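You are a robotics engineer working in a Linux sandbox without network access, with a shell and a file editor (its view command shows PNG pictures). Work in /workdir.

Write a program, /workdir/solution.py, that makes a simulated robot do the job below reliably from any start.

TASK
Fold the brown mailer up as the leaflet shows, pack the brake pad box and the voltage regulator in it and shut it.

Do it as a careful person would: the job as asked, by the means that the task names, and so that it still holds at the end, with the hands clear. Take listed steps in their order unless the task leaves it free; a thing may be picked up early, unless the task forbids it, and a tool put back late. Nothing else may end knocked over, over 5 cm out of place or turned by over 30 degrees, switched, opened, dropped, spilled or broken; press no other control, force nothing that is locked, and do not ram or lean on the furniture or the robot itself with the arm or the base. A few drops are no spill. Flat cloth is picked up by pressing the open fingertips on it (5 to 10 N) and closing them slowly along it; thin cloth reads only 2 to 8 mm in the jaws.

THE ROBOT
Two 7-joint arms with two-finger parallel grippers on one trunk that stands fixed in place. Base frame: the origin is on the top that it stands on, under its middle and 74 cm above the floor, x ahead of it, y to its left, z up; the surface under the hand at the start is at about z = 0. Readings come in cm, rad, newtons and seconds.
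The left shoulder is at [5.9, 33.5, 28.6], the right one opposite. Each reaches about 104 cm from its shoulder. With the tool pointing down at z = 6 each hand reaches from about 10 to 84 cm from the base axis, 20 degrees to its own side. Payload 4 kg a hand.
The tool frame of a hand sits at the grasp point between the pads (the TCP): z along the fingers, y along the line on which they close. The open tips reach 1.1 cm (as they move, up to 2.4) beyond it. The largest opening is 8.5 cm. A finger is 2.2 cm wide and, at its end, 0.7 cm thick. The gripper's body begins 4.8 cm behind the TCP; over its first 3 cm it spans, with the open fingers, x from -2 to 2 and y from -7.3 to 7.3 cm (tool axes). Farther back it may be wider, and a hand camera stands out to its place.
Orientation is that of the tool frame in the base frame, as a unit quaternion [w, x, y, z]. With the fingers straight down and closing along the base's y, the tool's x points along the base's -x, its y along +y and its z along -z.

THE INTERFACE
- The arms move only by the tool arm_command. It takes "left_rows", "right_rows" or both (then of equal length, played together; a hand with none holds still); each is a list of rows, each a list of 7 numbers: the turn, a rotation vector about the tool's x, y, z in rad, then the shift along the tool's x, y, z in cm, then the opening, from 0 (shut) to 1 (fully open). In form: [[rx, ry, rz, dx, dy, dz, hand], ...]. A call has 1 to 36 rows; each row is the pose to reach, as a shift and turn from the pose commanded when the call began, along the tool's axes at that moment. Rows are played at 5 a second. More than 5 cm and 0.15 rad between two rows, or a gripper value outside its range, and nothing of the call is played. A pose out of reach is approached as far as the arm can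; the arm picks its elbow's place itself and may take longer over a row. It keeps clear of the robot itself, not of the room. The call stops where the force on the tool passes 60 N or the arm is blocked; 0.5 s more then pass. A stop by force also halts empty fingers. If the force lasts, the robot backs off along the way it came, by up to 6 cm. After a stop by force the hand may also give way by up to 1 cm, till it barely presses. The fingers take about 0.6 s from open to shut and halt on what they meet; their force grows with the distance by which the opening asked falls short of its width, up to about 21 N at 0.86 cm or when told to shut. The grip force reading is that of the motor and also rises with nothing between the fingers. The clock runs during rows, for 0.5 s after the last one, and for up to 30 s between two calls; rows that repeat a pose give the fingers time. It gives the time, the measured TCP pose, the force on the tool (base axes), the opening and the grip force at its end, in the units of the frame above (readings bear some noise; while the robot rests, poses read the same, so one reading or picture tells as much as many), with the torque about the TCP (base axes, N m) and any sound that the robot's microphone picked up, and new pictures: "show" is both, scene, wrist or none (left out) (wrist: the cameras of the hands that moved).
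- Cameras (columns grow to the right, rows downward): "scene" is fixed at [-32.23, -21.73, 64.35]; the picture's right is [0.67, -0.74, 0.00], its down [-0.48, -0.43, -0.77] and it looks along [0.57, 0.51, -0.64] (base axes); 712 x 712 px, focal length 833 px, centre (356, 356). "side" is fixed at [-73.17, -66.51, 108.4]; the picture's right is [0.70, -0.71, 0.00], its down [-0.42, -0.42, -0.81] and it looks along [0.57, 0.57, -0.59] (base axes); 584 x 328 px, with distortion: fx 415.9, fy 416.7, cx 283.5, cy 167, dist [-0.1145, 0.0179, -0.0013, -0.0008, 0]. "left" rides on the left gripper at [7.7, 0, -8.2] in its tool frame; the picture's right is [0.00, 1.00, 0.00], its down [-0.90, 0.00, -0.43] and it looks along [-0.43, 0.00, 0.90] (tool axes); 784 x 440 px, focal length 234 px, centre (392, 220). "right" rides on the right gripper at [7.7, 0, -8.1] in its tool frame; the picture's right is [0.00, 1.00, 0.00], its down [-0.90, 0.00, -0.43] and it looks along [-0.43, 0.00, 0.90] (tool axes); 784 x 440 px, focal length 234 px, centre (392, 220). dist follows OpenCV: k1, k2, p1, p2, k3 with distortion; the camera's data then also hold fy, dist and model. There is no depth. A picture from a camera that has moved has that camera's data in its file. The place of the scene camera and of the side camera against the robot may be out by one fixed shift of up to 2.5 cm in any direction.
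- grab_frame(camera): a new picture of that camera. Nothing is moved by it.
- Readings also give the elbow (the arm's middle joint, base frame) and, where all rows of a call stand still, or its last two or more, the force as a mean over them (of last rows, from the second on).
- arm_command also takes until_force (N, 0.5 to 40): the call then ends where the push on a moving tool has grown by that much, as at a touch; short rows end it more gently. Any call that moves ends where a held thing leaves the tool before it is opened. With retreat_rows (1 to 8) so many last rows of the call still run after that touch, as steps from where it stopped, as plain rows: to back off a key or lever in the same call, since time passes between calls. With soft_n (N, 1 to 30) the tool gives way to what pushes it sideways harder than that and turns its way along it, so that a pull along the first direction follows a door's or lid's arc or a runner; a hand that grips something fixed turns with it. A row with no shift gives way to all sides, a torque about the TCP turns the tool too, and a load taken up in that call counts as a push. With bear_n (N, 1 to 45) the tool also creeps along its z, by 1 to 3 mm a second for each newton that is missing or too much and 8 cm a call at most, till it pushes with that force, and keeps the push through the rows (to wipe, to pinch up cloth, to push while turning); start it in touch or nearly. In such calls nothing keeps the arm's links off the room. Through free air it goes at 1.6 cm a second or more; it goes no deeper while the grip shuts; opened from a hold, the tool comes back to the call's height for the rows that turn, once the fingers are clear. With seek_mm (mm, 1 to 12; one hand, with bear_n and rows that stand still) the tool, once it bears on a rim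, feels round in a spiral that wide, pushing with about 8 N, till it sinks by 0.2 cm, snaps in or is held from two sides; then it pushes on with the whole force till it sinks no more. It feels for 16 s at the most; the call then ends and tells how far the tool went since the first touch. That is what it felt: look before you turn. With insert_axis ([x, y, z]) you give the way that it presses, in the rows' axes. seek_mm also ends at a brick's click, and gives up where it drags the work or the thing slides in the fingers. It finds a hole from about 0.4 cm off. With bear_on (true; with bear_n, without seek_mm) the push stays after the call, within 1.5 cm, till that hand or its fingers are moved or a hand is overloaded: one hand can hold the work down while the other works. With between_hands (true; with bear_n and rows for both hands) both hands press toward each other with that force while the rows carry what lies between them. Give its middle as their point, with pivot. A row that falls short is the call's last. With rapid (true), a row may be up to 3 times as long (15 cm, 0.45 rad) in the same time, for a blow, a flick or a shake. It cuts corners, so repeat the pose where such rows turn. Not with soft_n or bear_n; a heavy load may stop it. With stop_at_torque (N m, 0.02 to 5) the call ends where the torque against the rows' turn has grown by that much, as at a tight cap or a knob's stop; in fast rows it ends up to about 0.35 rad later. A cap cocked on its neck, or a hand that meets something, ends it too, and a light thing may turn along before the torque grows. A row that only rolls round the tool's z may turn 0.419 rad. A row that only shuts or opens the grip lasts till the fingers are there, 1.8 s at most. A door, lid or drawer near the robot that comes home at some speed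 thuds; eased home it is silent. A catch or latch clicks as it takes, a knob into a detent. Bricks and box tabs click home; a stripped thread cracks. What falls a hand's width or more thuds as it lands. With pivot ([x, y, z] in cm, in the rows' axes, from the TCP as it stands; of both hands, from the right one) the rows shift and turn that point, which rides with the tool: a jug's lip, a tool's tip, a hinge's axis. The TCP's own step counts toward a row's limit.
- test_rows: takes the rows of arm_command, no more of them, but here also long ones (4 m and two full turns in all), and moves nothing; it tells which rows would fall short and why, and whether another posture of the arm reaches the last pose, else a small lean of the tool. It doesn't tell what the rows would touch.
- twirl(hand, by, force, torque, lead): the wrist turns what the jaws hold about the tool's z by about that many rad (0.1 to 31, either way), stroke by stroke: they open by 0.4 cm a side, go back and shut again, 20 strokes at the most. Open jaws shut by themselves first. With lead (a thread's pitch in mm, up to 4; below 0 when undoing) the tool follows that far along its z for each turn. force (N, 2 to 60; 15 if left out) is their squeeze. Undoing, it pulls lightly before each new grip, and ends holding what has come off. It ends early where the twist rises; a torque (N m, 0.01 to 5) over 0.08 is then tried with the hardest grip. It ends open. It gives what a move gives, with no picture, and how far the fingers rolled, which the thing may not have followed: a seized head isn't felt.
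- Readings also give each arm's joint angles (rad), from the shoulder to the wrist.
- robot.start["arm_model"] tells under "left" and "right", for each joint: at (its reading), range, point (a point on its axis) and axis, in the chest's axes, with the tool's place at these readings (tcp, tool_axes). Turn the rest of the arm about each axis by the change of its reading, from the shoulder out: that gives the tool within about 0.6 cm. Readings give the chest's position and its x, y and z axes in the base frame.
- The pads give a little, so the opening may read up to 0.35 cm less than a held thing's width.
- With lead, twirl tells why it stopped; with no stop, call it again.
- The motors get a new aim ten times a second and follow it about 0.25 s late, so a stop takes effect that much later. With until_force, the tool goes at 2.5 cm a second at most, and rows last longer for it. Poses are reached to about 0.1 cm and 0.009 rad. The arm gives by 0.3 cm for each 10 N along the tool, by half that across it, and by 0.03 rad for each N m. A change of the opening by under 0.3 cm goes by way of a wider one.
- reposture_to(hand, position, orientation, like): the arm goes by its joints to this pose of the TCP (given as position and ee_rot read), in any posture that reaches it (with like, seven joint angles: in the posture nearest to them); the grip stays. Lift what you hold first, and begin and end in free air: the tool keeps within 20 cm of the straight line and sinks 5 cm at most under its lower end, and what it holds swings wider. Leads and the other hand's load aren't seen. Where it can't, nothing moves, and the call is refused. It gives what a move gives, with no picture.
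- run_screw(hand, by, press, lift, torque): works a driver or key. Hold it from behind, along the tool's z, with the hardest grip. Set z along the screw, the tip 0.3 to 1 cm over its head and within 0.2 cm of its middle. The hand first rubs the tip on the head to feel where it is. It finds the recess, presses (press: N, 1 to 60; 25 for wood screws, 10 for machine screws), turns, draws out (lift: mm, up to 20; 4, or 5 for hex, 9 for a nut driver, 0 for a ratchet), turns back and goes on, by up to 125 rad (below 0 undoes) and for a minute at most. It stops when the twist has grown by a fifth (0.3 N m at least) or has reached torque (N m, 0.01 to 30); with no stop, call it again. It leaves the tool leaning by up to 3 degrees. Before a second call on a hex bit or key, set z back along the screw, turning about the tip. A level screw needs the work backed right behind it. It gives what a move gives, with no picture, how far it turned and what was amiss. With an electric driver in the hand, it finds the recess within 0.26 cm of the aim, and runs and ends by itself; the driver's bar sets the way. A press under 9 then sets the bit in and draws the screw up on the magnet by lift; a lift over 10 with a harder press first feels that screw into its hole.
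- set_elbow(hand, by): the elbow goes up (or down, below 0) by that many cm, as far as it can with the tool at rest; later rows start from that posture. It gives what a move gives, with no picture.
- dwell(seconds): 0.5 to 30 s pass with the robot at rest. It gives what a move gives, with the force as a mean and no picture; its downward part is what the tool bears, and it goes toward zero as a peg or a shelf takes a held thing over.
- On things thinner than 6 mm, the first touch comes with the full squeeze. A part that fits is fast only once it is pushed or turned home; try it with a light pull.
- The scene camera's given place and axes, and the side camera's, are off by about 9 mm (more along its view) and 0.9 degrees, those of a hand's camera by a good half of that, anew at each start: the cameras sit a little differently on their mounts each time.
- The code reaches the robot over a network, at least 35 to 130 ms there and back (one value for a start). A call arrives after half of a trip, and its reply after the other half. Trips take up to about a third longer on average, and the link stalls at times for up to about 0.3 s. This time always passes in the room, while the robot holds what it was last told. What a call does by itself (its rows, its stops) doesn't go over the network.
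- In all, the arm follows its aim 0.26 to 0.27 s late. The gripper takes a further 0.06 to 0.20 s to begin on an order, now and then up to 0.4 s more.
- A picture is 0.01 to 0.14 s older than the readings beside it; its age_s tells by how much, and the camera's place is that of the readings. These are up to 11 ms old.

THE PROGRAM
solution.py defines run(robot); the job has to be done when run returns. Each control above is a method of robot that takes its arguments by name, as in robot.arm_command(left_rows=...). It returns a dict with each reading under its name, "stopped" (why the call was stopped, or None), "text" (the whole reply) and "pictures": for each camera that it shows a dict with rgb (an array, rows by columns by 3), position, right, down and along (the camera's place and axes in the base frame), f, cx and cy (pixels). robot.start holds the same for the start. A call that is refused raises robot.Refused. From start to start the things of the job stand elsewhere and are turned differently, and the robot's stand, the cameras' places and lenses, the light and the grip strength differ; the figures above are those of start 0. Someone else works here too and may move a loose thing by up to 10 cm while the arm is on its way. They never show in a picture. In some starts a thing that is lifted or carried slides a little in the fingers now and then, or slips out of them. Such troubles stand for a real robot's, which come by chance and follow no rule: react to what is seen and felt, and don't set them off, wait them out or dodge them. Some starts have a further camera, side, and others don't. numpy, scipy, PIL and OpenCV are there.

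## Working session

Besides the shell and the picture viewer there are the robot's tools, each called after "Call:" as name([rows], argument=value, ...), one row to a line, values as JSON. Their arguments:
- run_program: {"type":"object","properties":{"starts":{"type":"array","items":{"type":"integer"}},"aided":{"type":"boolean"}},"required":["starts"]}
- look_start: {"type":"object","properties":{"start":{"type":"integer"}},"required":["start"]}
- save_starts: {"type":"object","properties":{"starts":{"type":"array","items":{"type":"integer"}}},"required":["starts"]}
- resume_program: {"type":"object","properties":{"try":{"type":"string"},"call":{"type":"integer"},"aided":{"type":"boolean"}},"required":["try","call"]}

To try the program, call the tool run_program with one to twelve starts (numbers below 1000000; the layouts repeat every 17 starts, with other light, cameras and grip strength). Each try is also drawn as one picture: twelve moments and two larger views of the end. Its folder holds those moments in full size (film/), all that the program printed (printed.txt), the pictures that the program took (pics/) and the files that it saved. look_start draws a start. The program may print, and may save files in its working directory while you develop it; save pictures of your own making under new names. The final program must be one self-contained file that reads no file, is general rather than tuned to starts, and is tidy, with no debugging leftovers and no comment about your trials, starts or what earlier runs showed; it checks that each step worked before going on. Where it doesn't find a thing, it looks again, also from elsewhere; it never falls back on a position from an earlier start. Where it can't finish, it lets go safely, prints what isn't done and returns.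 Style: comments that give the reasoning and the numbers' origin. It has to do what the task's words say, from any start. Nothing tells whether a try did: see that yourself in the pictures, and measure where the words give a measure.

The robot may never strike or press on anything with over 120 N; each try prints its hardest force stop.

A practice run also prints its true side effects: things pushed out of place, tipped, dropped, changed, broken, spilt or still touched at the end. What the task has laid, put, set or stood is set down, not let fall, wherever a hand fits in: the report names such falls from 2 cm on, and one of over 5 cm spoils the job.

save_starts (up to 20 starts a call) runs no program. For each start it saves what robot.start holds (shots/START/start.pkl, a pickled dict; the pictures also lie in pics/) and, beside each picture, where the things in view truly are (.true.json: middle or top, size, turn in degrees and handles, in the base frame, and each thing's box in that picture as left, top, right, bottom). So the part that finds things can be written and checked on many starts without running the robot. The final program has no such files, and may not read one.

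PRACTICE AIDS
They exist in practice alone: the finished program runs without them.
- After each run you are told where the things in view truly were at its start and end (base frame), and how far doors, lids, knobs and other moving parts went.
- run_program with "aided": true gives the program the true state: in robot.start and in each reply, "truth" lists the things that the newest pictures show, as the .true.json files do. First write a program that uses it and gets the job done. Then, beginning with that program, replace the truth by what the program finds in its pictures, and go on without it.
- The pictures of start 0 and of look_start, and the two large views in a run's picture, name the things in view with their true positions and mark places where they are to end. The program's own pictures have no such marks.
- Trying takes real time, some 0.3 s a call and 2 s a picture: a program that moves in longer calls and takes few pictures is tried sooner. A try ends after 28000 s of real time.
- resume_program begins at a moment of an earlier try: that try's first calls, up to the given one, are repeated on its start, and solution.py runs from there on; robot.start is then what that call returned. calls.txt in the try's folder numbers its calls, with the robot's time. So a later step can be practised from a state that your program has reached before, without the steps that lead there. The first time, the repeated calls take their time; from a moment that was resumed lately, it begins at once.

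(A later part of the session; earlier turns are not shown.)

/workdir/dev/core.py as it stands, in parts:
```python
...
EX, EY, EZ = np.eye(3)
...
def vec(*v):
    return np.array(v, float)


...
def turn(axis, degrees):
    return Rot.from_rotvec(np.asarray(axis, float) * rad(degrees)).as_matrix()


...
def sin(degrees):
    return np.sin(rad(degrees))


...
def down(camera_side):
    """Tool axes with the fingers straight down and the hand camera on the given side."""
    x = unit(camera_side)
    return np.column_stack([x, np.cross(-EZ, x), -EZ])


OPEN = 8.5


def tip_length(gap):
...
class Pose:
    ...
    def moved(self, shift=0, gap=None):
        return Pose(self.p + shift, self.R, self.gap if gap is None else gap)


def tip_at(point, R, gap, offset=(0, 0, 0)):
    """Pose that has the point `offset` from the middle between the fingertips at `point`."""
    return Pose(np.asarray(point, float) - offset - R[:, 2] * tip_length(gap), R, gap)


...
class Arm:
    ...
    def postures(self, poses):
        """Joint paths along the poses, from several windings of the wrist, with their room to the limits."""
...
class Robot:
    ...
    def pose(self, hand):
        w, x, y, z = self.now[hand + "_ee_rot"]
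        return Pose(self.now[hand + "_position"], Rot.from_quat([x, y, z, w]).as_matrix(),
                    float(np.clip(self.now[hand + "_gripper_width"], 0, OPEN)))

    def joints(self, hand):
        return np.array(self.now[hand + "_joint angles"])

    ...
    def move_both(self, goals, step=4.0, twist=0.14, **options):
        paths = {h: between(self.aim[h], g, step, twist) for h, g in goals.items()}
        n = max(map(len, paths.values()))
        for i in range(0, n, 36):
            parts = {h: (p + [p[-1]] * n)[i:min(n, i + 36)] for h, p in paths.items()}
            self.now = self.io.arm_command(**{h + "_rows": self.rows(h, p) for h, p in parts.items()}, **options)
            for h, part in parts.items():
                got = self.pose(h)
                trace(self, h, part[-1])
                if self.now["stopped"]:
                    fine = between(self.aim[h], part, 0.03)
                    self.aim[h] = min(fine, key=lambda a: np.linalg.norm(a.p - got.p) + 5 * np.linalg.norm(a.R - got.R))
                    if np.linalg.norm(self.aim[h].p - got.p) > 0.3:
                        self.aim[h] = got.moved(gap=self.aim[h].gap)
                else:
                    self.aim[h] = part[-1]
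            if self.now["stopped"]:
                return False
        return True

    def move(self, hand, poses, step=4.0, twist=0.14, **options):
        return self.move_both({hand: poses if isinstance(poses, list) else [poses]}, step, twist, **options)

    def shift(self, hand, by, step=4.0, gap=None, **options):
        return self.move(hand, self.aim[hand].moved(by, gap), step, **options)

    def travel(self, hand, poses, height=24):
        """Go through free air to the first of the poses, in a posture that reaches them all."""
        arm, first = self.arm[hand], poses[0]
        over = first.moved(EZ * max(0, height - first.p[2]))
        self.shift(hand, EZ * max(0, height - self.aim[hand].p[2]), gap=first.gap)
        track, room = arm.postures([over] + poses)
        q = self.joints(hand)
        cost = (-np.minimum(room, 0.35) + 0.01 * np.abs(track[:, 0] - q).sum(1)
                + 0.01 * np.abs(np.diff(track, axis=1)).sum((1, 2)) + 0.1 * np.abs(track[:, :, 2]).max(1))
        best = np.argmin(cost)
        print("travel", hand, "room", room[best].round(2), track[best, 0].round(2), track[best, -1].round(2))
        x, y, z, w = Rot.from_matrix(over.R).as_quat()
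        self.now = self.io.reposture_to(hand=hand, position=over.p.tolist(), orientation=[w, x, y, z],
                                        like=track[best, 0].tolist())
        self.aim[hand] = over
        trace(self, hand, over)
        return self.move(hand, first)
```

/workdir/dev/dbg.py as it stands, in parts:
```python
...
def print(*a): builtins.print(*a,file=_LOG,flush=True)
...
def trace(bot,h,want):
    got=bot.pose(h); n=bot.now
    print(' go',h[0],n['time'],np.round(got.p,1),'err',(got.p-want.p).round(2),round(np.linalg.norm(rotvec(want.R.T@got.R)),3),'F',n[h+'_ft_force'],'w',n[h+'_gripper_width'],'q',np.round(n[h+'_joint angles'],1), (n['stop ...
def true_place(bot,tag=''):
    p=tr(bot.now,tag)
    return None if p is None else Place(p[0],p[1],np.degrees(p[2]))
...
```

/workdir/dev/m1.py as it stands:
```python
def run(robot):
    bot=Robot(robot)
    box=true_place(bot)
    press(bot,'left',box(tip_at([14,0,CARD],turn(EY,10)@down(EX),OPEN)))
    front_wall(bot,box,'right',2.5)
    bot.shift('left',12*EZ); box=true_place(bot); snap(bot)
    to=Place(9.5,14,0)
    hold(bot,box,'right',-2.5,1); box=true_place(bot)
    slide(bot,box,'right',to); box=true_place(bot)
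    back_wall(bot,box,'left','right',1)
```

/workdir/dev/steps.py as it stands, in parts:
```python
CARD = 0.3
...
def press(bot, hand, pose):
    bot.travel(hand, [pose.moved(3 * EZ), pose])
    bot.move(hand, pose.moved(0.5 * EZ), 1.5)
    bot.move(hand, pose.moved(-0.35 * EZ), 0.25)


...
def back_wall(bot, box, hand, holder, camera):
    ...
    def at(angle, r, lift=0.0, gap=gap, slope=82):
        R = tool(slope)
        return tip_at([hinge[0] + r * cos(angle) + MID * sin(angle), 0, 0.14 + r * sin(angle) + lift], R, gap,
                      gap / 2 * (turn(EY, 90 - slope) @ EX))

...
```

Call:
run_program(starts=[6], aided=true)

```text
start 6: the program crashed; ended at 1 s after 2 calls; force stops 0; side effects: none; picture: runs/007_start6/film.png
truly, at the start (base frame, cm): brown mailer middle [12.8, 15.7, 0.2], turned -85.0 degrees; brake pad box middle [31.0, -2.2, 0.9], turned -40.0 degrees; brown mailer inside top [13.2, 15.7, 0.3], turned -85.0 degrees; voltage regulator middle [18.7, 42.0, 0.9], turned 27.0 degrees; mailer leaflet middle [51.2, 18.5, 13.3], turned -87.0 degrees; brown mailer right lid wing middle [30.0, 7.0, 0.2], turned to 0.0 degrees (shut 90.0, open 0.0); brown mailer tuck flap middle [37.0, 17.6, 0.2], turned to -0.0 degrees (shut 90.0, open 0.0); brown mailer lid middle [29.2, 17.0, 0.2], turned to -0.0 degrees (shut 90.0, open 0.0); brown mailer right back ear middle [21.8, 5.6, 0.2], turned to 0.0 degrees (shut 90.0, open 0.0); brown mailer back wall middle [21.1, 16.4, 0.2], turned to -0.0 degrees (shut 90.0, open 0.0); red plug middle [23.2, -11.4, 0.7], turned -90.0 degrees; brown mailer left lid wing middle [28.4, 27.0, 0.2], turned to 0.0 degrees (shut 90.0, open 0.0); brown mailer right outer wall middle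 [13.8, 3.7, 0.2], turned to -0.0 degrees (shut 90.0, open 0.0); brown mailer right wall top middle [14.1, 0.3, 0.2], turned to -0.0 degrees (shut 90.0, open 0.0); brown mailer right inner wall middle [14.3, -3.1, 0.2], turned to -0.0 degrees (shut 90.0, open 0.0); red plug middle [23.2, -16.6, 0.7], turned -90.0 degrees
truly, at the end (base frame, cm): brown mailer middle [12.8, 15.7, 0.2], turned -85.0 degrees; brake pad box middle [31.0, -2.2, 0.9], turned -40.0 degrees; brown mailer inside top [13.2, 15.7, 0.3], turned -85.0 degrees; voltage regulator middle [18.7, 42.0, 0.9], turned 27.0 degrees; mailer leaflet middle [51.2, 18.5, 13.3], turned -87.0 degrees; brown mailer right lid wing middle [30.0, 7.0, 0.2], turned to 0.0 degrees (shut 90.0, open 0.0); brown mailer tuck flap middle [37.0, 17.6, 0.2], turned to -0.0 degrees (shut 90.0, open 0.0); brown mailer lid middle [29.2, 17.0, 0.2], turned to -0.0 degrees (shut 90.0, open 0.0); brown mailer right back ear middle [21.8, 5.6, 0.2], turned to 0.0 degrees (shut 90.0, open 0.0); brown mailer back wall middle [21.1, 16.4, 0.2], turned to -0.0 degrees (shut 90.0, open 0.0); red plug middle [23.2, -11.4, 0.7], turned -90.0 degrees; brown mailer left lid wing middle [28.4, 27.0, 0.2], turned to 0.0 degrees (shut 90.0, open 0.0); brown mailer right outer wall middle [13.8, 3.7, 0.2], turned to -0.0 degrees (shut 90.0, open 0.0); brown mailer right wall top middle [14.1, 0.3, 0.2], turned to -0.0 degrees (shut 90.0, open 0.0); brown mailer right inner wall middle [14.3, -3.1, 0.2], turned to -0.0 degrees (shut 90.0, open 0.0); red plug middle [23.2, -16.6, 0.7], turned -90.0 degrees
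truly, parts that move: brown mailer right lid wing turns from 90 (shut) to 0 (open) degrees: 0 at the start, 0 to 0 on the way, 0 at the end; brown mailer tuck flap turns from 90 (shut) to 0 (open) degrees: -0 at the start, -0 to -0 on the way, -0 at the end; brown mailer lid turns from 90 (shut) to 0 (open) degrees: -0 at the start, -0 to -0 on the way, -0 at the end; brown mailer right back ear turns from 90 (shut) to 0 (open) degrees: 0 at the start, 0 to 0 on the way, 0 at the end; brown mailer back wall turns from 90 (shut) to 0 (open) degrees: -0 at the start, -0 to -0 on the way, -0 at the end; brown mailer left lid wing turns from 90 (shut) to 0 (open) degrees: 0 at the start, 0 to 0 on the way, 0 at the end; brown mailer right outer wall turns from 90 (shut) to 0 (open) degrees: -0 at the start, -0 to -0 on the way, -0 at the end; brown mailer right wall top turns from 90 (shut) to 0 (open) degrees: -0 at the start, -0 to -0 on the way, -0 at the end
Traceback (most recent call last):
  File "solution.py", line 322, in run
    press(bot,'left',box(tip_at([14,0,CARD],turn(EY,10)@down(EX),OPEN)))
    ~~~~~^^^^^^^^^^^^^^^^^^^^^^^^^^^^^^^^^^^^^^^^^^^^^^^^^^^^^^^^^^^^^^^
  File "solution.py", line 240, in press
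    bot.travel(hand, [pose.moved(3 * EZ), pose])
    ~~~~~~~~~~^^^^^^^^^^^^^^^^^^^^^^^^^^^^^^^^^^
  File "solution.py", line 200, in travel
    self.now = self.io.reposture_to(hand=hand, position=over.p.tolist(), orientation=[w, x, y, z],
               ~~~~~~~~~~~~~~~~~~~~^^^^^^^^^^^^^^^^^^^^^^^^^^^^^^^^^^^^^^^^^^^^^^^^^^^^^^^^^^^^^^^
Refused: it found no way there; nothing moved
```

```bash
/workdir/dev/L
```

```text
007_start6
TR  0.0 ([12.8, 15.7, 0.2], 4.5, 0) B=-0 L=-0 T=-0 rBe=0 rO=-0 rT=-0 rI=-0 lW=0 rW=0 []
 go l 0.8 [43.1 61.6 24.5] err [0. 0. 0.] 0.0 F [0.4, 0.4, 0.1] w 8.52 q [-0.4  0.4  0.4  1.5 -0.2  1.2 -2.3]  
travel left room 0.63 [ 0.57  0.09  0.04  2.02 -0.11  1.18 -0.56] [ 0.5   0.63 -0.04  2.32 -0.23  0.34 -0.4 ]
```

```bash
cd /workdir/dev; python3 - <<'E'
s=open('core.py').read()
i=s.index('    def travel(')
s=s[:i]+'''    def park(self, hand, gap=None):
        a = self.aim[hand]
        up = a.moved(EZ * max(0, PARK[hand][2] - a.p[2]))
        self.move(hand, [up, Pose(PARK[hand], a.R, a.gap if gap is None else gap)])

    def travel(self, hand, poses):
        """Go through free air to the first of the poses, in a posture that reaches them all."""
        arm, first = self.arm[hand], poses[0]
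        over = first.moved(EZ * max(0, PARK[hand][2] - first.p[2]))
        home = Pose(PARK[hand], first.R, first.gap)
        self.park(hand, first.gap)
        track, room = arm.postures([home, over] + poses)
        q = self.joints(hand)
        cost = (-np.minimum(room, 0.35) + 0.01 * np.abs(track[:, 0] - q).sum(1)
                + 0.01 * np.abs(np.diff(track, axis=1)).sum((1, 2)) + 0.1 * np.abs(track[:, :, 2]).max(1))
        best = np.argmin(cost)
        print("travel", hand, "room", room[best].round(2), track[best, 0].round(1), track[best, -1].round(1))
        x, y, z, w = Rot.from_matrix(over.R).as_quat()
        self.now = self.io.reposture_to(hand=hand, position=home.p.tolist(), orientation=[w, x, y, z],
                                        like=track[best, 0].tolist())
        self.aim[hand] = home
        trace(self, hand, home)
        return self.move(hand, [over, first])
'''
s=s.replace('OPEN = 8.5\n','OPEN = 8.5\nPARK = {"left": vec(34, 48, 24), "right": vec(30, -12, 24)}\n')
open('core.py','w').write(s)
s=open('m1.py').read()
s=s.replace("    press(bot","    bot.park('right')\n    press(bot").replace("bot.shift('left',12*EZ)","bot.park('left')")
open('m1.py','w').write(s)
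E
./B m1.py
```

```text
(no output)
```

Call:
run_program(starts=[6], aided=true)

```text
start 6: the program ran to its end; ended at 100 s after 41 calls; force stops 0; side effects: none; picture: runs/008_start6/film.png
truly, at the start (base frame, cm): brown mailer middle [12.8, 15.7, 0.2], turned -85.0 degrees; brake pad box middle [31.0, -2.2, 0.9], turned -40.0 degrees; brown mailer inside top [13.2, 15.7, 0.3], turned -85.0 degrees; voltage regulator middle [18.7, 42.0, 0.9], turned 27.0 degrees; mailer leaflet middle [51.2, 18.5, 13.3], turned -87.0 degrees; brown mailer right lid wing middle [30.0, 7.0, 0.2], turned to 0.0 degrees (shut 90.0, open 0.0); brown mailer tuck flap middle [37.0, 17.6, 0.2], turned to -0.0 degrees (shut 90.0, open 0.0); brown mailer lid middle [29.2, 17.0, 0.2], turned to -0.0 degrees (shut 90.0, open 0.0); brown mailer right back ear middle [21.8, 5.6, 0.2], turned to 0.0 degrees (shut 90.0, open 0.0); brown mailer back wall middle [21.1, 16.4, 0.2], turned to -0.0 degrees (shut 90.0, open 0.0); red plug middle [23.2, -11.4, 0.7], turned -90.0 degrees; brown mailer left lid wing middle [28.4, 27.0, 0.2], turned to 0.0 degrees (shut 90.0, open 0.0); brown mailer right outer wall middle [13.8, 3.7, 0.2], turned to -0.0 degrees (shut 90.0, open 0.0); brown mailer right wall top middle [14.1, 0.3, 0.2], turned to -0.0 degrees (shut 90.0, open 0.0); brown mailer right inner wall middle [14.3, -3.1, 0.2], turned to -0.0 degrees (shut 90.0, open 0.0); red plug middle [23.2, -16.6, 0.7], turned -90.0 degrees
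truly, at the end (base frame, cm): brown mailer middle [12.7, 15.7, 0.2], turned -85.0 degrees; brake pad box middle [31.0, -2.2, 0.9], turned -40.0 degrees; brown mailer inside top [13.1, 15.7, 0.3], turned -85.0 degrees; voltage regulator middle [18.7, 42.0, 0.9], turned 27.0 degrees; brown mailer front wall middle [4.4, 15.1, 0.2], turned to -0.0 degrees (shut 90.0, open 0.0); brown mailer right front ear middle [5.4, 4.3, 0.2], turned to 0.0 degrees (shut 90.0, open 0.0); brown mailer right outer wall middle [13.6, 3.7, 0.2], turned to 0.0 degrees (shut 90.0, open 0.0); brown mailer left front ear middle [3.7, 25.8, 0.2], turned to 0.0 degrees (shut 90.0, open 0.0); brown mailer right wall top middle [13.9, 0.3, 0.2], turned to -0.0 degrees (shut 90.0, open 0.0); brown mailer back wall middle [21.0, 16.4, 0.2], turned to 0.0 degrees (shut 90.0, open 0.0); brown mailer right inner wall middle [14.2, -3.1, 0.2], turned to -0.0 degrees (shut 90.0, open 0.0); brown mailer left outer wall middle [11.7, 27.7, 0.2], turned to 0.0 degrees (shut 90.0, open 0.0); brown mailer lid middle [29.1, 17.0, 0.2], turned to 0.0 degrees (shut 90.0, open 0.0); brown mailer right back ear middle [21.7, 5.6, 0.2], turned to 0.1 degrees (shut 90.0, open 0.0); brown mailer right lid wing middle [29.8, 7.0, 0.2], turned to 0.1 degrees (shut 90.0, open 0.0); brown mailer left lid wing middle [28.3, 27.0, 0.2], turned to 0.1 degrees (shut 90.0, open 0.0)
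truly, parts that move: brown mailer right lid wing turns from 90 (shut) to 0 (open) degrees: 0 at the start, 0 to 0.1 on the way, 0.1 at the end; brown mailer tuck flap turns from 90 (shut) to 0 (open) degrees: -0 at the start, -0.1 to -0 on the way, -0.1 at the end; brown mailer lid turns from 90 (shut) to 0 (open) degrees: -0 at the start, -0 to -0 on the way, 0 at the end; brown mailer right back ear turns from 90 (shut) to 0 (open) degrees: 0 at the start, 0 to 0.1 on the way, 0.1 at the end; brown mailer back wall turns from 90 (shut) to 0 (open) degrees: -0 at the start, -0 to -0 on the way, 0 at the end; brown mailer left lid wing turns from 90 (shut) to 0 (open) degrees: 0 at the start, 0 to 0.1 on the way, 0.1 at the end; brown mailer right outer wall turns from 90 (shut) to 0 (open) degrees: -0 at the start, -0 to -0 on the way, 0 at the end; brown mailer right wall top turns from 90 (shut) to 0 (open) degrees: -0 at the start, -0 to -0 on the way, -0 at the end
```

```bash
/workdir/dev/L
```

```text
008_start6
TR  0.0 ([12.8, 15.7, 0.2], 4.5, 0) B=-0 L=-0 T=-0 rBe=0 rO=-0 rT=-0 rI=-0 lW=0 rW=0 []
 go r 2.2 [ 30.1 -12.   23.9] err [ 0.1   0.05 -0.07] 0.003 F [0.0, -0.2, 0.3] w 8.51 q [ 0.7  0.1  0.   2.  -0.   1.1  2.4]  
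 go l 4.0 [34.  48.  23.9] err [ 0.   -0.01 -0.09] 0.004 F [0.2, -1.4, 0.8] w 8.52 q [-0.2  0.1  0.4  2.  -0.   1.1 -2.6]  
travel left room 0.63 [-0.3  0.2  0.2  1.9  0.   1.2  0.4] [ 0.5  0.6 -0.1  2.3 -0.1  0.3 -0.5]
 go l 13.4 [34. 48. 24.] err [ 0.04  0.   -0.01] 0.005 F [0.7, 0.3, 0.2] w 8.52 q [-0.3  0.2  0.1  1.9  0.   1.2  0.4]  
 go l 16.6 [27.  16.7  4.4] err [ 0.05 -0.08 -0.01] 0.004 F [-0.4, -0.2, 1.1] w 8.52 q [ 0.4  0.5 -0.2  2.3  0.   0.4 -0.7]  
 go l 17.6 [26.9 16.8  1.9] err [-0.02 -0.03 -0.05] 0.002 F [0.0, -1.0, 0.1] w 8.52 q [ 0.4  0.6 -0.2  2.3  0.   0.4 -0.7]  
 go l 19.0 [27.  16.8  1.5] err [-0.   -0.02  0.44] 0.005 F [-1.7, 0.4, 13.2] w 8.56 q [ 0.4  0.6 -0.2  2.3  0.   0.3 -0.7]  
 go r 21.7 [ 30.1 -11.9  23.9] err [ 0.11  0.1  -0.07] 0.002 F [-0.9, 0.1, -0.3] w 0.0 q [0.7 0.1 0.  2.  0.  1.1 2.4]  
travel right room 0.54 [ 0.7  0.1  0.   2.  -0.   1.1  2.5] [ 1.5  0.8 -0.   1.6  0.   0.8  1.7]
 go r 22.7 [ 30. -12.  24.] err [ 0.01 -0.02  0.01] 0.002 F [0.0, 1.1, -0.6] w 0.0 q [ 0.7  0.1 -0.   2.   0.   1.1  2.5]  
 go r 26.6 [-0.7 17.1  4.3] err [-0.01  0.01 -0.11] 0.002 F [0.2, 0.2, 0.7] w 0.0 q [ 1.6  0.8 -0.2  1.6  0.2  0.8  1.3]  
 go r 28.0 [-0.7 17.2  2.4] err [-0.02  0.06 -0.01] 0.002 F [0.3, 0.3, 0.5] w 0.0 q [ 1.6  0.8 -0.2  1.6  0.3  0.7  1.3]  
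 go r 30.5 [ 0.2 17.2  2.4] err [-0.9  -0.09 -0.03] 0.004 F [0.3, 0.7, 0.0] w 0.0 q [ 1.6  0.8 -0.2  1.6  0.2  0.7  1.3] stopped in row 9 (right hand): the force on the tool changed by as much as was asked; the  
edge 6.213846153846152
 go r 33.5 [ 2.5 17.4  7. ] err [0.   0.03 0.03] 0.002 F [0.6, -0.3, -0.1] w 0.0 q [ 1.5  0.7 -0.2  1.6  0.2  0.8  1.4]  
TR 50 33.5 ([13.2, 15.7, 0.2], 4.5, 0) F=-0 B=0 L=0 T=0 lFe=0 rFe=0 lBe=0 rBe=0 lO=-0 lT=-0 lW=0 rW=0 []
 go r 35.1 [ 6.2 17.7  7.3] err [ 0.03 -0.03  0.02] 0.004 F [0.3, -0.6, 0.1] w 0.0 q [ 1.4  0.7 -0.3  1.6  0.2  0.8  1.5]  
TR 90 35.1 ([13.2, 15.7, 0.2], 4.5, 0) F=-0 B=0 L=0 T=0 lFe=0 rFe=0 lBe=0 rBe=0 lO=0 lT=-0 lW=0 rW=0 []
 go r 37.1 [10.5 18.1  4.9] err [-0.01  0.03  0.  ] 0.002 F [0.0, 0.1, -0.5] w 0.0 q [ 1.3  0.8 -0.3  1.6  0.3  0.8  1.5]  
TR 152 37.1 ([13.2, 15.7, 0.2], 4.5, 0) F=-0 B=0 L=0 T=0 lFe=0 rFe=0 lBe=0 rBe=0 lO=0 lT=-0 lW=0 rW=0 []
 go r 39.8 [ 4.2 17.5 11.9] err [ 0.01 -0.01  0.06] 0.002 F [-0.5, 0.4, -0.4] w 0.0 q [ 1.4  0.7 -0.3  1.6  0.2  0.9  1.4]  
TR rest 39.8 ([13.2, 15.7, 0.2], 4.2, 0) F=-0 B=0 L=0 T=0 lFe=0 rFe=0 lBe=0 rBe=0 lO=0 rO=-0 lW=0 rW=0 []
 go l 44.0 [34.  47.9 24.4] err [ 0.   -0.08  0.43] 0.005 F [-0.2, -0.1, -0.1] w 8.51 q [-0.3  0.2  0.2  1.9  0.   1.2  0.4]  
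TR  44.0 ([13.2, 15.7, 0.2], 4.2, 0) F=-0 B=0 lFe=0 rFe=0 lBe=0 rBe=0 lO=0 lT=-0 lI=-0 rO=-0 rT=-0 rI=-0 []
 go r 48.3 [ 29.9 -12.1  24. ] err [-0.13 -0.07 -0.04] 0.005 F [-0.1, -0.1, 1.1] w 3.96 q [ 0.6  0.1 -0.1  2.   0.   1.1  2.5]  
travel right room 0.87 [0.8 0.1 0.1 2.  0.  1.  0.9] [ 1.5  0.7 -0.   1.8  0.1  0.7 -0. ]
 go r 54.5 [ 30. -12.  24.] err [0.04 0.   0.  ] 0.003 F [-0.1, 0.7, 0.1] w 3.96 q [0.8 0.1 0.1 2.  0.  1.  0.9]  
 go r 57.7 [ 7.9 12.8 11.6] err [-0.02  0.04  0.03] 0.005 F [-0.1, -0.6, -0.6] w 3.96 q [ 1.4  0.6 -0.2  1.7  0.2  0.8 -0.1]  
 go r 61.6 [ 7.9 12.8  6.5] err [-0.02  0.04 -0.05] 0.005 F [-0.1, -0.2, 0.3] w 0.0 q [ 1.5  0.7 -0.1  1.8  0.2  0.7 -0.1]  
TR  61.6 ([13.2, 15.7, 0.2], 4.2, 0) F=-0 B=0 L=0 lFe=0 rFe=0 lBe=0 rBe=0 lO=0 lT=-0 lI=-0 rO=-0 rT=-0 rI=-0 []
 go r 63.2 [ 4.  11.5  6.5] err [ 0.03 -0.   -0.  ] 0.005 F [-0.3, 0.1, 0.2] w 0.0 q [ 1.6  0.7 -0.1  1.8  0.2  0.7 -0.2]  
TR  63.2 ([13.2, 15.7, 0.2], 4.2, 0) F=-0 B=0 L=0 lFe=0 rFe=0 lBe=0 rBe=0 lO=0 lT=-0 lI=-0 rO=-0 rT=-0 rI=-0 []
 go l 65.2 [34.  47.9 24.4] err [-0.01 -0.07  0.42] 0.005 F [-1.0, 0.1, -0.5] w 7.04 q [-0.3  0.2  0.2  1.9  0.   1.2  0.4]  
travel left room 0.83 [-0.4  0.2  0.1  1.9  0.   1.2 -1.2] [ 0.4  0.3 -0.1  2.  -0.2  1.2 -2. ]
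 go l 70.5 [34. 48. 24.] err [-0.05  0.01 -0.03] 0.002 F [0.0, 0.1, 0.2] w 7.04 q [-0.3  0.2  0.1  1.9  0.   1.2 -1.2]  
 go l 73.8 [37.7 17.5  4.2] err [-0.04 -0.06 -0.03] 0.005 F [-1.0, -0.6, -0.2] w 7.04 q [ 0.3  0.6 -0.1  2.   0.   0.6 -2.1]  
 go l 75.2 [37.7 17.4  2.4] err [-0.03 -0.11  0.11] 0.013 F [-3.5, -0.7, 3.3] w 7.04 q [ 0.3  0.7 -0.1  2.1  0.   0.5 -2.1]  
 go l 77.9 [36.5 17.4  2.4] err [0.57 0.06 0.1 ] 0.004 F [-0.7, -0.4, 1.1] w 7.04 q [ 0.3  0.7 -0.1  2.1  0.   0.5 -2.1] stopped in row 10 (left hand): the force on the tool changed by as much as was asked; the  
edge 5.220000000000001
TR  77.9 ([12.9, 15.7, 0.2], 4.3, 0) F=-0 B=0 L=0 T=-0 lFe=0 rFe=0 rBe=0 rO=0 rT=-0 rI=-0 lW=0 rW=0 []
 go l 80.9 [34.6 17.3  6.1] err [-0.01 -0.01  0.03] 0.004 F [0.0, -0.2, -0.2] w 7.04 q [ 0.3  0.6 -0.1  2.1 -0.   0.6 -2.1]  
TR 50 80.9 ([12.7, 15.7, 0.2], 4.5, 0) F=-0 B=0 L=0 T=-0 lFe=0 rFe=0 lBe=0 rBe=0 rO=0 rT=-0 lW=0 rW=0 []
 go l 82.5 [31.9 17.   5.5] err [-0.03 -0.05 -0.01] 0.003 F [-1.2, 0.1, 0.8] w 7.04 q [ 0.4  0.5 -0.1  2.2 -0.   0.5 -2.1]  
TR 82 82.5 ([12.7, 15.7, 0.2], 4.5, 0) F=-0 B=0 L=0 T=-0 lFe=0 rFe=0 lBe=0 rBe=0 rO=0 rT=-0 rI=-0 lW=0 rW=0 []
 go l 85.5 [35.4 17.4  5.8] err [0.05 0.03 0.03] 0.004 F [0.5, -0.3, 0.8] w 0.0 q [ 0.3  0.6 -0.1  2.1 -0.   0.6 -2.1]  
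TR pinched 85.5 ([12.7, 15.7, 0.2], 4.5, 0) F=-0 B=0 L=0 T=-0 lFe=0 rFe=0 rBe=0 rO=0 rT=-0 rI=-0 lW=0 rW=0 []
 go l 87.4 [34.3 17.3 11.3] err [ 0.04  0.05 -0.02] 0.004 F [0.3, 0.0, -0.2] w 0.0 q [ 0.3  0.4 -0.1  2.1 -0.   0.8 -2.1]  
TR (20, 0, 82, 0.1) 87.4 ([12.7, 15.7, 0.2], 4.6, 0) F=-0 B=0 L=0 T=-0 lFe=0 rFe=0 lO=0 rO=0 rT=-0 rI=-0 lW=0 rW=0 []
 go l 89.1 [32.7 17.2 15.9] err [0.05 0.02 0.02] 0.005 F [-0.6, -0.1, 0.4] w 0.0 q [ 0.2  0.4 -0.2  1.9 -0.1  1.1 -2. ]  
TR (40, 0, 70, 0.1) 89.1 ([12.7, 15.7, 0.2], 4.6, 0) F=-0 B=0 L=0 T=-0 lFe=0 rFe=0 rBe=0 lO=0 rO=0 rT=-0 rI=-0 lW=0 rW=0 []
 go l 90.7 [29.3 16.8 19.2] err [ 0.1  -0.05  0.1 ] 0.002 F [1.0, -0.8, -0.5] w 0.0 q [ 0.2  0.4 -0.2  1.8 -0.2  1.3 -2. ]  
TR (60, 0, 60, 0.1) 90.7 ([12.7, 15.7, 0.2], 4.6, 0) F=-0 B=0 L=0 T=-0 lFe=0 rFe=0 rBe=0 lO=0 rO=0 rT=-0 rI=-0 lW=0 rW=0 []
 go l 91.9 [27.1 16.8 20. ] err [0.03 0.02 0.04] 0.003 F [-0.3, -0.6, 0.1] w 0.0 q [ 0.2  0.5 -0.2  1.9 -0.2  1.4 -2. ]  
TR (70, 0, 55, 0.1) 91.9 ([12.7, 15.7, 0.2], 4.6, 0) F=-0 B=0 L=0 T=-0 lFe=0 rFe=0 rBe=0 lO=0 lT=-0 rO=0 rT=-0 rI=-0 rW=0 []
 go l 93.7 [31.8 17.  17.3] err [ 0.01 -0.04 -0.  ] 0.001 F [-0.1, -0.2, -0.7] w 0.0 q [ 0.2  0.6 -0.2  1.7 -0.2  1.4 -1.9]  
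TR (60, -15, 55) 93.7 ([12.7, 15.7, 0.2], 4.6, 0) F=-0 B=0 L=0 T=-0 lFe=0 rFe=0 rBe=0 lO=0 rO=0 rT=-0 rI=-0 lW=0 rW=0 []
 go l 95.2 [33.8 17.2 14.4] err [ 0.09  0.01 -0.03] 0.001 F [-0.5, 0.1, -0.1] w 0.0 q [ 0.2  0.7 -0.2  1.7 -0.1  1.4 -1.9]  
TR (60, -35, 55) 95.2 ([12.7, 15.7, 0.2], 4.6, 0) F=-0 B=0 L=0 T=-0 lFe=0 rFe=0 lO=0 rO=0 rT=-0 rI=-0 lW=0 rW=0 []
 go l 96.2 [33.4 17.2 13.3] err [ 0.06  0.02 -0.05] 0.004 F [-0.5, 0.3, -1.4] w 0.0 q [ 0.2  0.7 -0.2  1.7 -0.1  1.3 -1.9]  
TR (70, -55, 55) 96.2 ([12.7, 15.7, 0.2], 4.6, 0) F=-0 B=0 L=0 T=-0 lFe=0 rFe=0 lO=0 rO=0 rT=-0 rI=-0 lW=0 rW=0 []
 go l 97.8 [29.8 17.  16.4] err [0.01 0.05 0.01] 0.005 F [0.5, -0.7, -0.9] w 0.0 q [ 0.2  0.5 -0.2  1.9 -0.2  1.3 -2. ]  
TR (90, -60, 60) 97.8 ([12.7, 15.7, 0.2], 4.6, 0) F=-0 B=0 L=0 T=-0 lFe=0 rFe=0 rBe=0 lO=0 rO=0 rT=-0 rI=-0 lW=0 rW=0 []
 go l 99.6 [24.9 16.6 18.8] err [-0.04  0.04 -0.03] 0.003 F [0.2, -0.3, 0.7] w 0.0 q [ 0.3  0.3 -0.2  2.  -0.2  1.2 -2. ]  
TR (110, -60, 65) 99.6 ([12.7, 15.7, 0.2], 4.6, 0) F=-0 B=0 L=0 lFe=0 rFe=0 rBe=0 lO=0 lT=-0 rO=0 rT=-0 rI=-0 lW=0 rW=0 []
```

```bash
cd /workdir/dev; python3 - <<'E'
s=open('steps.py').read()
s=s.replace('''    bot.move(hand, pose.moved(-0.35 * EZ), 0.25)
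''','''    bot.move(hand, [pose.moved(0.3 * EZ)] * 8, bear_n=20, bear_on=True)
    bot.aim[hand] = bot.pose(hand).moved(gap=pose.gap)
''')
s=s.replace("0.14 + r * sin(angle)","0.2 + r * sin(angle)")
open('steps.py','w').write(s)
s=open('core.py').read()
s=s.replace('''                else:
                    self.aim[h] = part[-1]
''','''                elif np.linalg.norm(part[-1].p - got.p) > 0.25 and np.linalg.norm(self.now[h + "_ft_force"]) < 2:
                    self.aim[h] = Pose(got.p, part[-1].R, part[-1].gap)
                else:
                    self.aim[h] = part[-1]
''')
open('core.py','w').write(s)
s=open('dbg.py').read()
s=s.replace("'w',n[h+'_gripper_width'],","'w',n[h+'_gripper_width'],'other',(bot.pose(o).p-bot.aim[o].p).round(1),np.round(n[o+'_ft_force']),").replace("n=bot.now\n","n=bot.now; o='left' if h=='right' else 'right'\n")
open('dbg.py','w').write(s)
E
./B m1.py
```

```text
(no output)
```

Call:
run_program(starts=[6], aided=true)

```text
start 6: the program ran to its end; ended at 99 s after 41 calls; force stops 0; side effects: none; picture: runs/009_start6/film.png
truly, at the start (base frame, cm): brown mailer middle [12.8, 15.7, 0.2], turned -85.0 degrees; brake pad box middle [31.0, -2.2, 0.9], turned -40.0 degrees; brown mailer inside top [13.2, 15.7, 0.3], turned -85.0 degrees; voltage regulator middle [18.7, 42.0, 0.9], turned 27.0 degrees; mailer leaflet middle [51.2, 18.5, 13.3], turned -87.0 degrees; brown mailer right lid wing middle [30.0, 7.0, 0.2], turned to 0.0 degrees (shut 90.0, open 0.0); brown mailer tuck flap middle [37.0, 17.6, 0.2], turned to -0.0 degrees (shut 90.0, open 0.0); brown mailer lid middle [29.2, 17.0, 0.2], turned to -0.0 degrees (shut 90.0, open 0.0); brown mailer right back ear middle [21.8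, 5.6, 0.2], turned to 0.0 degrees (shut 90.0, open 0.0); brown mailer back wall middle [21.1, 16.4, 0.2], turned to -0.0 degrees (shut 90.0, open 0.0); red plug middle [23.2, -11.4, 0.7], turned -90.0 degrees; brown mailer left lid wing middle [28.4, 27.0, 0.2], turned to 0.0 degrees (shut 90.0, open 0.0); brown mailer right outer wall middle [13.8, 3.7, 0.2], turned to -0.0 degrees (shut 90.0, open 0.0); brown mailer right wall top middle [14.1, 0.3, 0.2], turned to -0.0 degrees (shut 90.0, open 0.0); brown mailer right inner wall middle [14.3, -3.1, 0.2], turned to -0.0 degrees (shut 90.0, open 0.0); red plug middle [23.2, -16.6, 0.7], turned -90.0 degrees
truly, at the end (base frame, cm): brown mailer middle [13.0, 15.8, 0.2], turned -86.0 degrees; brake pad box middle [31.0, -2.2, 0.9], turned -40.0 degrees; brown mailer inside top [13.4, 15.9, 0.3], turned -86.0 degrees; voltage regulator middle [18.7, 42.0, 0.9], turned 27.0 degrees; brown mailer front wall middle [4.9, 15.3, 1.3], turned to 20.1 degrees (shut 90.0, open 0.0); brown mailer right front ear middle [5.8, 4.6, 1.1], turned to -2.6 degrees (shut 90.0, open 0.0); brown mailer right outer wall middle [13.8, 3.9, 0.2], turned to -0.0 degrees (shut 90.0, open 0.0); brown mailer left front ear middle [4.3, 26.0, 1.2], turned to -1.4 degrees (shut 90.0, open 0.0); brown mailer right wall top middle [14.1, 0.4, 0.2], turned to -0.0 degrees (shut 90.0, open 0.0); brown mailer right inner wall middle [14.3, -3.0, 0.2], turned to -0.0 degrees (shut 90.0, open 0.0); brown mailer back wall middle [21.3, 16.4, 0.2], turned to 0.0 degrees (shut 90.0, open 0.0); brown mailer lid middle [29.4, 17.0, 0.2], turned to 0.1 degrees (shut 90.0, open 0.0); brown mailer left outer wall middle [12.1, 27.8, 0.2], turned to -0.0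 degrees (shut 90.0, open 0.0); brown mailer right back ear middle [21.9, 5.7, 0.2], turned to 0.1 degrees (shut 90.0, open 0.0); brown mailer left lid wing middle [28.7, 27.0, 0.2], turned to 0.2 degrees (shut 90.0, open 0.0); brown mailer right lid wing middle [30.1, 7.0, 0.2], turned to 0.2 degrees (shut 90.0, open 0.0)
truly, parts that move: brown mailer right lid wing turns from 90 (shut) to 0 (open) degrees: 0 at the start, 0 to 0.2 on the way, 0.2 at the end; brown mailer tuck flap turns from 90 (shut) to 0 (open) degrees: -0 at the start, -0 to 0.1 on the way, 0.1 at the end; brown mailer lid turns from 90 (shut) to 0 (open) degrees: -0 at the start, -0 to 0.3 on the way, 0.1 at the end; brown mailer right back ear turns from 90 (shut) to 0 (open) degrees: 0 at the start, 0 to 0.1 on the way, 0.1 at the end; brown mailer back wall turns from 90 (shut) to 0 (open) degrees: -0 at the start, -0 to 11.6 on the way, 0 at the end; brown mailer left lid wing turns from 90 (shut) to 0 (open) degrees: 0 at the start, 0 to 0.2 on the way, 0.2 at the end; brown mailer right outer wall turns from 90 (shut) to 0 (open) degrees: -0 at the start, -0 to -0 on the way, -0 at the end; brown mailer right wall top turns from 90 (shut) to 0 (open) degrees: -0 at the start, -0 to -0 on the way, -0 at the end
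```

```bash
/workdir/dev/L | sed -E 's/ q \[[^]]*\]//; s/ [a-zA-Z]+=-?0\b//g'
```

```text
009_start6
TR  0.0 ([12.8, 15.7, 0.2], 4.5, 0) []
 go r 2.0 [ 30.1 -12.   24. ] err [ 0.06  0.05 -0.03] 0.004 F [0.0, 0.2, -0.7] w 8.51 other [ 0.  0. -0.] [0. 0. 0.]  
 go l 3.9 [34. 48. 24.] err [ 0.   -0.02 -0.03] 0.004 F [0.3, 0.5, 1.3] w 8.52 other [ 0.1  0.1 -0.1] [-0.  1. -1.]  
travel left room 0.63 [-0.3  0.2  0.2  1.9  0.   1.2  0.4] [ 0.5  0.6 -0.1  2.3 -0.1  0.3 -0.5]
 go l 13.2 [34. 48. 24.] err [-0.02  0.02 -0.03] 0.004 F [0.3, 0.0, 0.3] w 8.52 other [ 0.1  0.1 -0.1] [-1.  0.  0.]  
 go l 16.4 [27.  16.8  4.4] err [-0.   -0.06 -0.03] 0.005 F [-0.1, -0.2, 0.0] w 8.52 other [ 0.1  0.1 -0.1] [-0.  0. -0.]  
 go l 17.5 [27.  16.9  1.9] err [ 0.01  0.04 -0.03] 0.004 F [-0.7, 1.0, -0.4] w 8.52 other [ 0.1  0.1 -0.1] [-0. -0.  0.]  
 go l 19.7 [27.  16.8  1.5] err [ 0.01 -0.06 -0.23] 0.008 F [-0.6, 1.1, 19.0] w 8.55 other [ 0.1  0.1 -0.1] [ 1. -0.  0.]  
 go r 22.3 [ 30.  -11.9  24. ] err [ 0.04  0.12 -0.05] 0.003 F [-0.3, -0.7, -0.3] w 0.01 other [0. 0. 0.] [-0.  0. 20.]  
travel right room 0.54 [ 0.7  0.1  0.   2.  -0.   1.1  2.5] [ 1.5  0.8 -0.   1.6  0.   0.8  1.7]
 go r 23.4 [ 30. -12.  24.] err [-0.01  0.01 -0.03] 0.004 F [0.4, -0.6, -0.2] w 0.01 other [0. 0. 0.] [-0.  1. 20.]  
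 go r 27.4 [-0.6 17.   4.5] err [ 0.07 -0.09  0.03] 0.004 F [0.7, 1.0, 0.7] w 0.01 other [ 0. -0.  0.] [-0.  1. 20.]  
 go r 28.8 [-0.6 17.1  2.5] err [ 0.09 -0.02  0.02] 0.004 F [0.1, -0.2, -0.7] w 0.01 other [ 0. -0.  0.] [-0.  1. 20.]  
 go r 31.3 [ 0.2 17.2  2.4] err [-0.94 -0.1  -0.03] 0.004 F [-0.8, 0.6, 0.0] w 0.01 other [ 0. -0.  0.] [-0.  1. 20.] stopped in row 9 (right hand): the force on the tool changed by as much as was asked; the  
edge 6.241538461538459
 go r 34.3 [ 1.3 17.4  7.1] err [-1.18  0.    0.08] 0.021 F [-15.3, -0.9, 2.2] w 0.01 other [ 0.3 -0.  -0. ] [ 7.  3. 18.]  
TR 50 34.3 ([13.3, 15.8, 1.2], 4.3, 12) F=12 B=12 rFe=-22 []
 go r 36.1 [ 6.2 17.6  7.3] err [ 0.02 -0.07  0.01] 0.001 F [0.1, 1.2, 0.8] w 0.01 other [ 0.4 -0.  -0. ] [ 7.  2. 19.]  
TR 90 36.1 ([13.2, 15.8, 0.2], 4.2, 0) F=20 lFe=-1 rFe=-3 []
 go r 38.1 [10.6 18.   4.9] err [ 0.05  0.02 -0.07] 0.001 F [0.1, 0.5, 0.3] w 0.01 other [ 0.4 -0.  -0. ] [ 6.  2. 19.]  
TR 152 38.1 ([13.2, 15.8, 0.2], 4.2, 0) F=20 lFe=-1 rFe=-3 []
 go r 40.8 [ 4.3 17.5 11.8] err [ 0.06 -0.06 -0.01] 0.001 F [-0.7, 0.1, 0.6] w 0.01 other [ 0.4 -0.  -0. ] [ 7.  2. 19.]  
TR rest 40.8 ([13.2, 15.8, 0.2], 4.2, 0) F=20 lFe=-1 rFe=-3 []
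 go l 45.2 [34.  48.1 23.2] err [ 0.04  0.06 -0.75] 0.008 F [-0.2, 0.0, -0.2] w 8.54 other [ 0.  -0.1 -0.1] [-0.  1.  0.]  
TR  45.2 ([13.0, 15.8, 0.2], 3.9, 0) F=20 lFe=-1 rFe=-3 []
 go r 49.5 [ 29.9 -12.   24. ] err [-0.1  -0.02  0.  ] 0.007 F [0.4, 0.2, 0.0] w 3.95 other [0. 0. 0.] [-0.  0. -0.]  
travel right room 0.87 [0.8 0.1 0.1 2.  0.  1.  0.9] [ 1.5  0.7 -0.   1.8  0.1  0.7 -0. ]
 go r 55.8 [ 30. -12.  24.] err [-0.02 -0.02 -0.04] 0.002 F [-0.7, -0.5, 0.4] w 3.95 other [ 0.  0. -0.] [-1.  0.  0.]  
 go r 59.0 [ 7.7 12.9 11.5] err [-0.03 -0.06 -0.03] 0.005 F [0.0, -0.6, 0.0] w 3.95 other [ 0.  0. -0.] [-0.  0. -1.]  
 go r 62.2 [ 7.8 12.9  6.5] err [ 0.05 -0.06 -0.01] 0.003 F [-0.4, -0.3, 0.0] w 0.0 other [ 0.  0. -0.] [-0.  1. -1.]  
TR  62.2 ([13.0, 15.8, 0.2], 3.9, 0) F=20 lFe=-1 rFe=-3 []
 go r 63.6 [ 4.  11.5  6.6] err [ 0.01 -0.01  0.06] 0.001 F [-0.9, 0.4, 0.2] w 0.0 other [ 0.  0. -0.] [ 0. -0.  0.]  
TR  63.6 ([13.0, 15.8, 0.2], 3.9, 0) F=20 lFe=-1 rFe=-3 []
 go l 65.7 [33.9 48.1 23.9] err [-0.11  0.07 -0.07] 0.01 F [-0.4, 0.2, -0.5] w 7.06 other [ 0. -0.  0.] [0. 0. 1.]  
travel left room 0.83 [-0.4  0.2  0.1  1.9  0.   1.2 -1.2] [ 0.4  0.3 -0.1  2.  -0.2  1.2 -2. ]
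 go l 71.0 [33.9 48.  24. ] err [-0.06  0.03 -0.01] 0.004 F [0.0, -0.2, -0.4] w 7.06 other [ 0. -0.  0.] [-1. -0. -0.]  
 go l 74.4 [37.6 17.5  4.2] err [ 0.05  0.06 -0.1 ] 0.004 F [-0.5, 0.2, 0.6] w 7.06 other [ 0. -0.  0.] [ 0. -1. -0.]  
 go l 75.8 [37.6 17.5  2.4] err [0.02 0.02 0.08] 0.012 F [-2.0, -0.3, 2.4] w 7.06 other [ 0. -0.  0.] [ 0. -0. -0.]  
 go l 77.0 [37.5 17.5  2.3] err [1.76 0.12 0.02] 0.005 F [-0.7, -1.0, -0.7] w 7.06 other [ 0. -0.  0.] [ 0. -0. -0.] stopped in row 3 (left hand): the force on the tool changed by as much as was asked; the c 
edge 6.424999999999992
TR  77.0 ([13.0, 15.8, 0.2], 3.9, 0) F=20 lFe=-1 rFe=-3 []
 go l 80.0 [35.1 17.3  7. ] err [-0.08  0.01  0.02] 0.005 F [-0.3, 0.4, -0.7] w 7.06 other [ 0. -0.  0.] [0. 0. 0.]  
TR 50 80.0 ([13.0, 15.8, 0.2], 3.9, 0) F=20 lFe=-1 rFe=-3 []
 go l 81.8 [31.7 17.1  5.6] err [-0.04  0.05 -0.01] 0.005 F [0.4, 0.0, 0.3] w 7.06 other [ 0. -0.  0.] [-0. -0.  0.]  
TR 82 81.8 ([13.0, 15.8, 0.2], 3.9, 0) F=20 lFe=-1 rFe=-3 []
 go l 84.7 [35.1 17.4  5.8] err [-0.06  0.04  0.01] 0.004 F [1.2, -0.3, -0.5] w 0.0 other [ 0. -0.  0.] [1. 0. 1.]  
TR pinched 84.7 ([13.0, 15.8, 0.2], 3.9, 0) F=20 lFe=-1 rFe=-3 []
 go l 86.7 [34.1 17.3 11.2] err [ 0.    0.09 -0.07] 0.004 F [-0.3, -0.9, -0.2] w 0.0 other [ 0. -0.  0.] [ 1.  1. -0.]  
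TR (20, 0, 82, 0.1) 86.7 ([13.0, 15.8, 0.2], 3.9, 0) F=20 lFe=-1 rFe=-3 []
 go l 88.3 [32.4 17.1 15.9] err [-0.08 -0.    0.03] 0.004 F [0.1, -0.1, 0.2] w 0.0 other [ 0. -0.  0.] [-0.  0.  0.]  
TR (40, 0, 70, 0.1) 88.3 ([13.0, 15.8, 0.2], 3.9, 0) F=20 lFe=-1 rFe=-3 []
 go l 89.9 [29.  16.9 19. ] err [-0.02  0.   -0.02] 0.006 F [-0.1, -0.5, -0.2] w 0.0 other [ 0. -0.  0.] [-1. -0.  0.]  
TR (60, 0, 60, 0.1) 89.9 ([13.0, 15.8, 0.2], 3.9, 0) F=20 lFe=-1 rFe=-3 []
 go l 91.1 [26.9 16.7 20. ] err [-0.05 -0.02 -0.01] 0.003 F [-0.8, 0.2, -0.4] w 0.0 other [ 0. -0.  0.] [-0.  0. -1.]  
TR (70, 0, 55, 0.1) 91.1 ([13.0, 15.8, 0.2], 3.9, 0) F=20 lFe=-1 rFe=-3 []
 go l 93.0 [31.6 17.  17.3] err [-0.01 -0.03 -0.01] 0.005 F [-0.3, -0.3, 0.2] w 0.0 other [ 0. -0.  0.] [-0. -1.  0.]  
TR (60, -15, 55) 93.0 ([13.0, 15.8, 0.2], 3.9, 0) F=20 lFe=-1 rFe=-3 []
 go l 94.4 [33.6 17.2 14.4] err [ 0.03  0.   -0.03] 0.005 F [0.3, -0.2, 0.3] w 0.0 other [ 0. -0.  0.] [0. 1. 0.]  
TR (60, -35, 55) 94.4 ([13.0, 15.8, 0.2], 3.9, 0) F=20 lFe=-1 rFe=-3 []
 go l 95.4 [33.1 17.2 13.3] err [-0.01  0.04  0.01] 0.005 F [-0.1, 0.2, 0.2] w 0.0 other [ 0. -0.  0.] [0. 0. 0.]  
TR (70, -55, 55) 95.4 ([13.0, 15.8, 0.2], 3.9, 0) F=20 lFe=-1 rFe=-3 []
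 go l 97.1 [29.5 16.9 16.3] err [-0.07 -0.01 -0.02] 0.001 F [0.1, -0.8, -0.3] w 0.0 other [ 0. -0.  0.] [ 1. -0. -1.]  
TR (90, -60, 60) 97.1 ([13.0, 15.8, 0.2], 3.9, 0) F=20 lFe=-1 rFe=-3 []
 go l 99.0 [24.7 16.7 18.9] err [-0.04  0.1   0.06] 0.004 F [0.1, -0.8, 0.4] w 0.0 other [ 0. -0.  0.] [ 0. -0. -0.]  
TR (110, -60, 65) 99.0 ([13.0, 15.8, 0.2], 3.9, 0) F=20 lFe=-1 rFe=-3 []
```

```bash
cd /workdir/dev; cat > L <<'E'
#!/bin/bash
cd /workdir/runs; d=$(ls -d * | sort -n | tail -${1:-1} | head -1); echo $d; cat $d/log.txt | sed -E 's/ [a-zA-Z]+=-?0\b//g; s/ \[\]$//; s/  +/ /g'
E
cat > m2.py <<'E'
def run(robot):
    bot=Robot(robot)
    box=true_place(bot)
    P=box(tip_at([3,0,CARD],down(-EX),OPEN))
    bot.travel('right',[P.moved(3*EZ)]); bot.move('right',P.moved(.2*EZ),1)
    for N,step in((8,.5),(20,.5),(20,.15),(35,.5),(20,1.5)):
        bot.move('right',[bot.aim['right']]*5,bear_n=N); bot.aim['right']=bot.pose('right')
        for d,a in((-4*EX,0),(4*EX,0),(0*EX,-15),(0*EX,15)):
            b0=true_place(bot); p=bot.aim['right']
            bot.move('right',Pose(p.p+d,turn(EZ,a)@p.R,OPEN),step,step/12,bear_n=N); bot.aim['right']=bot.pose('right')
            b1=true_place(bot); print('RES',N,step,d,a,(b1.o-b0.o).round(1),round(b1.yaw-b0.yaw,1),bot.now['right_ft_force'])
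E
./B m2.py
```

```text
(no output)
```

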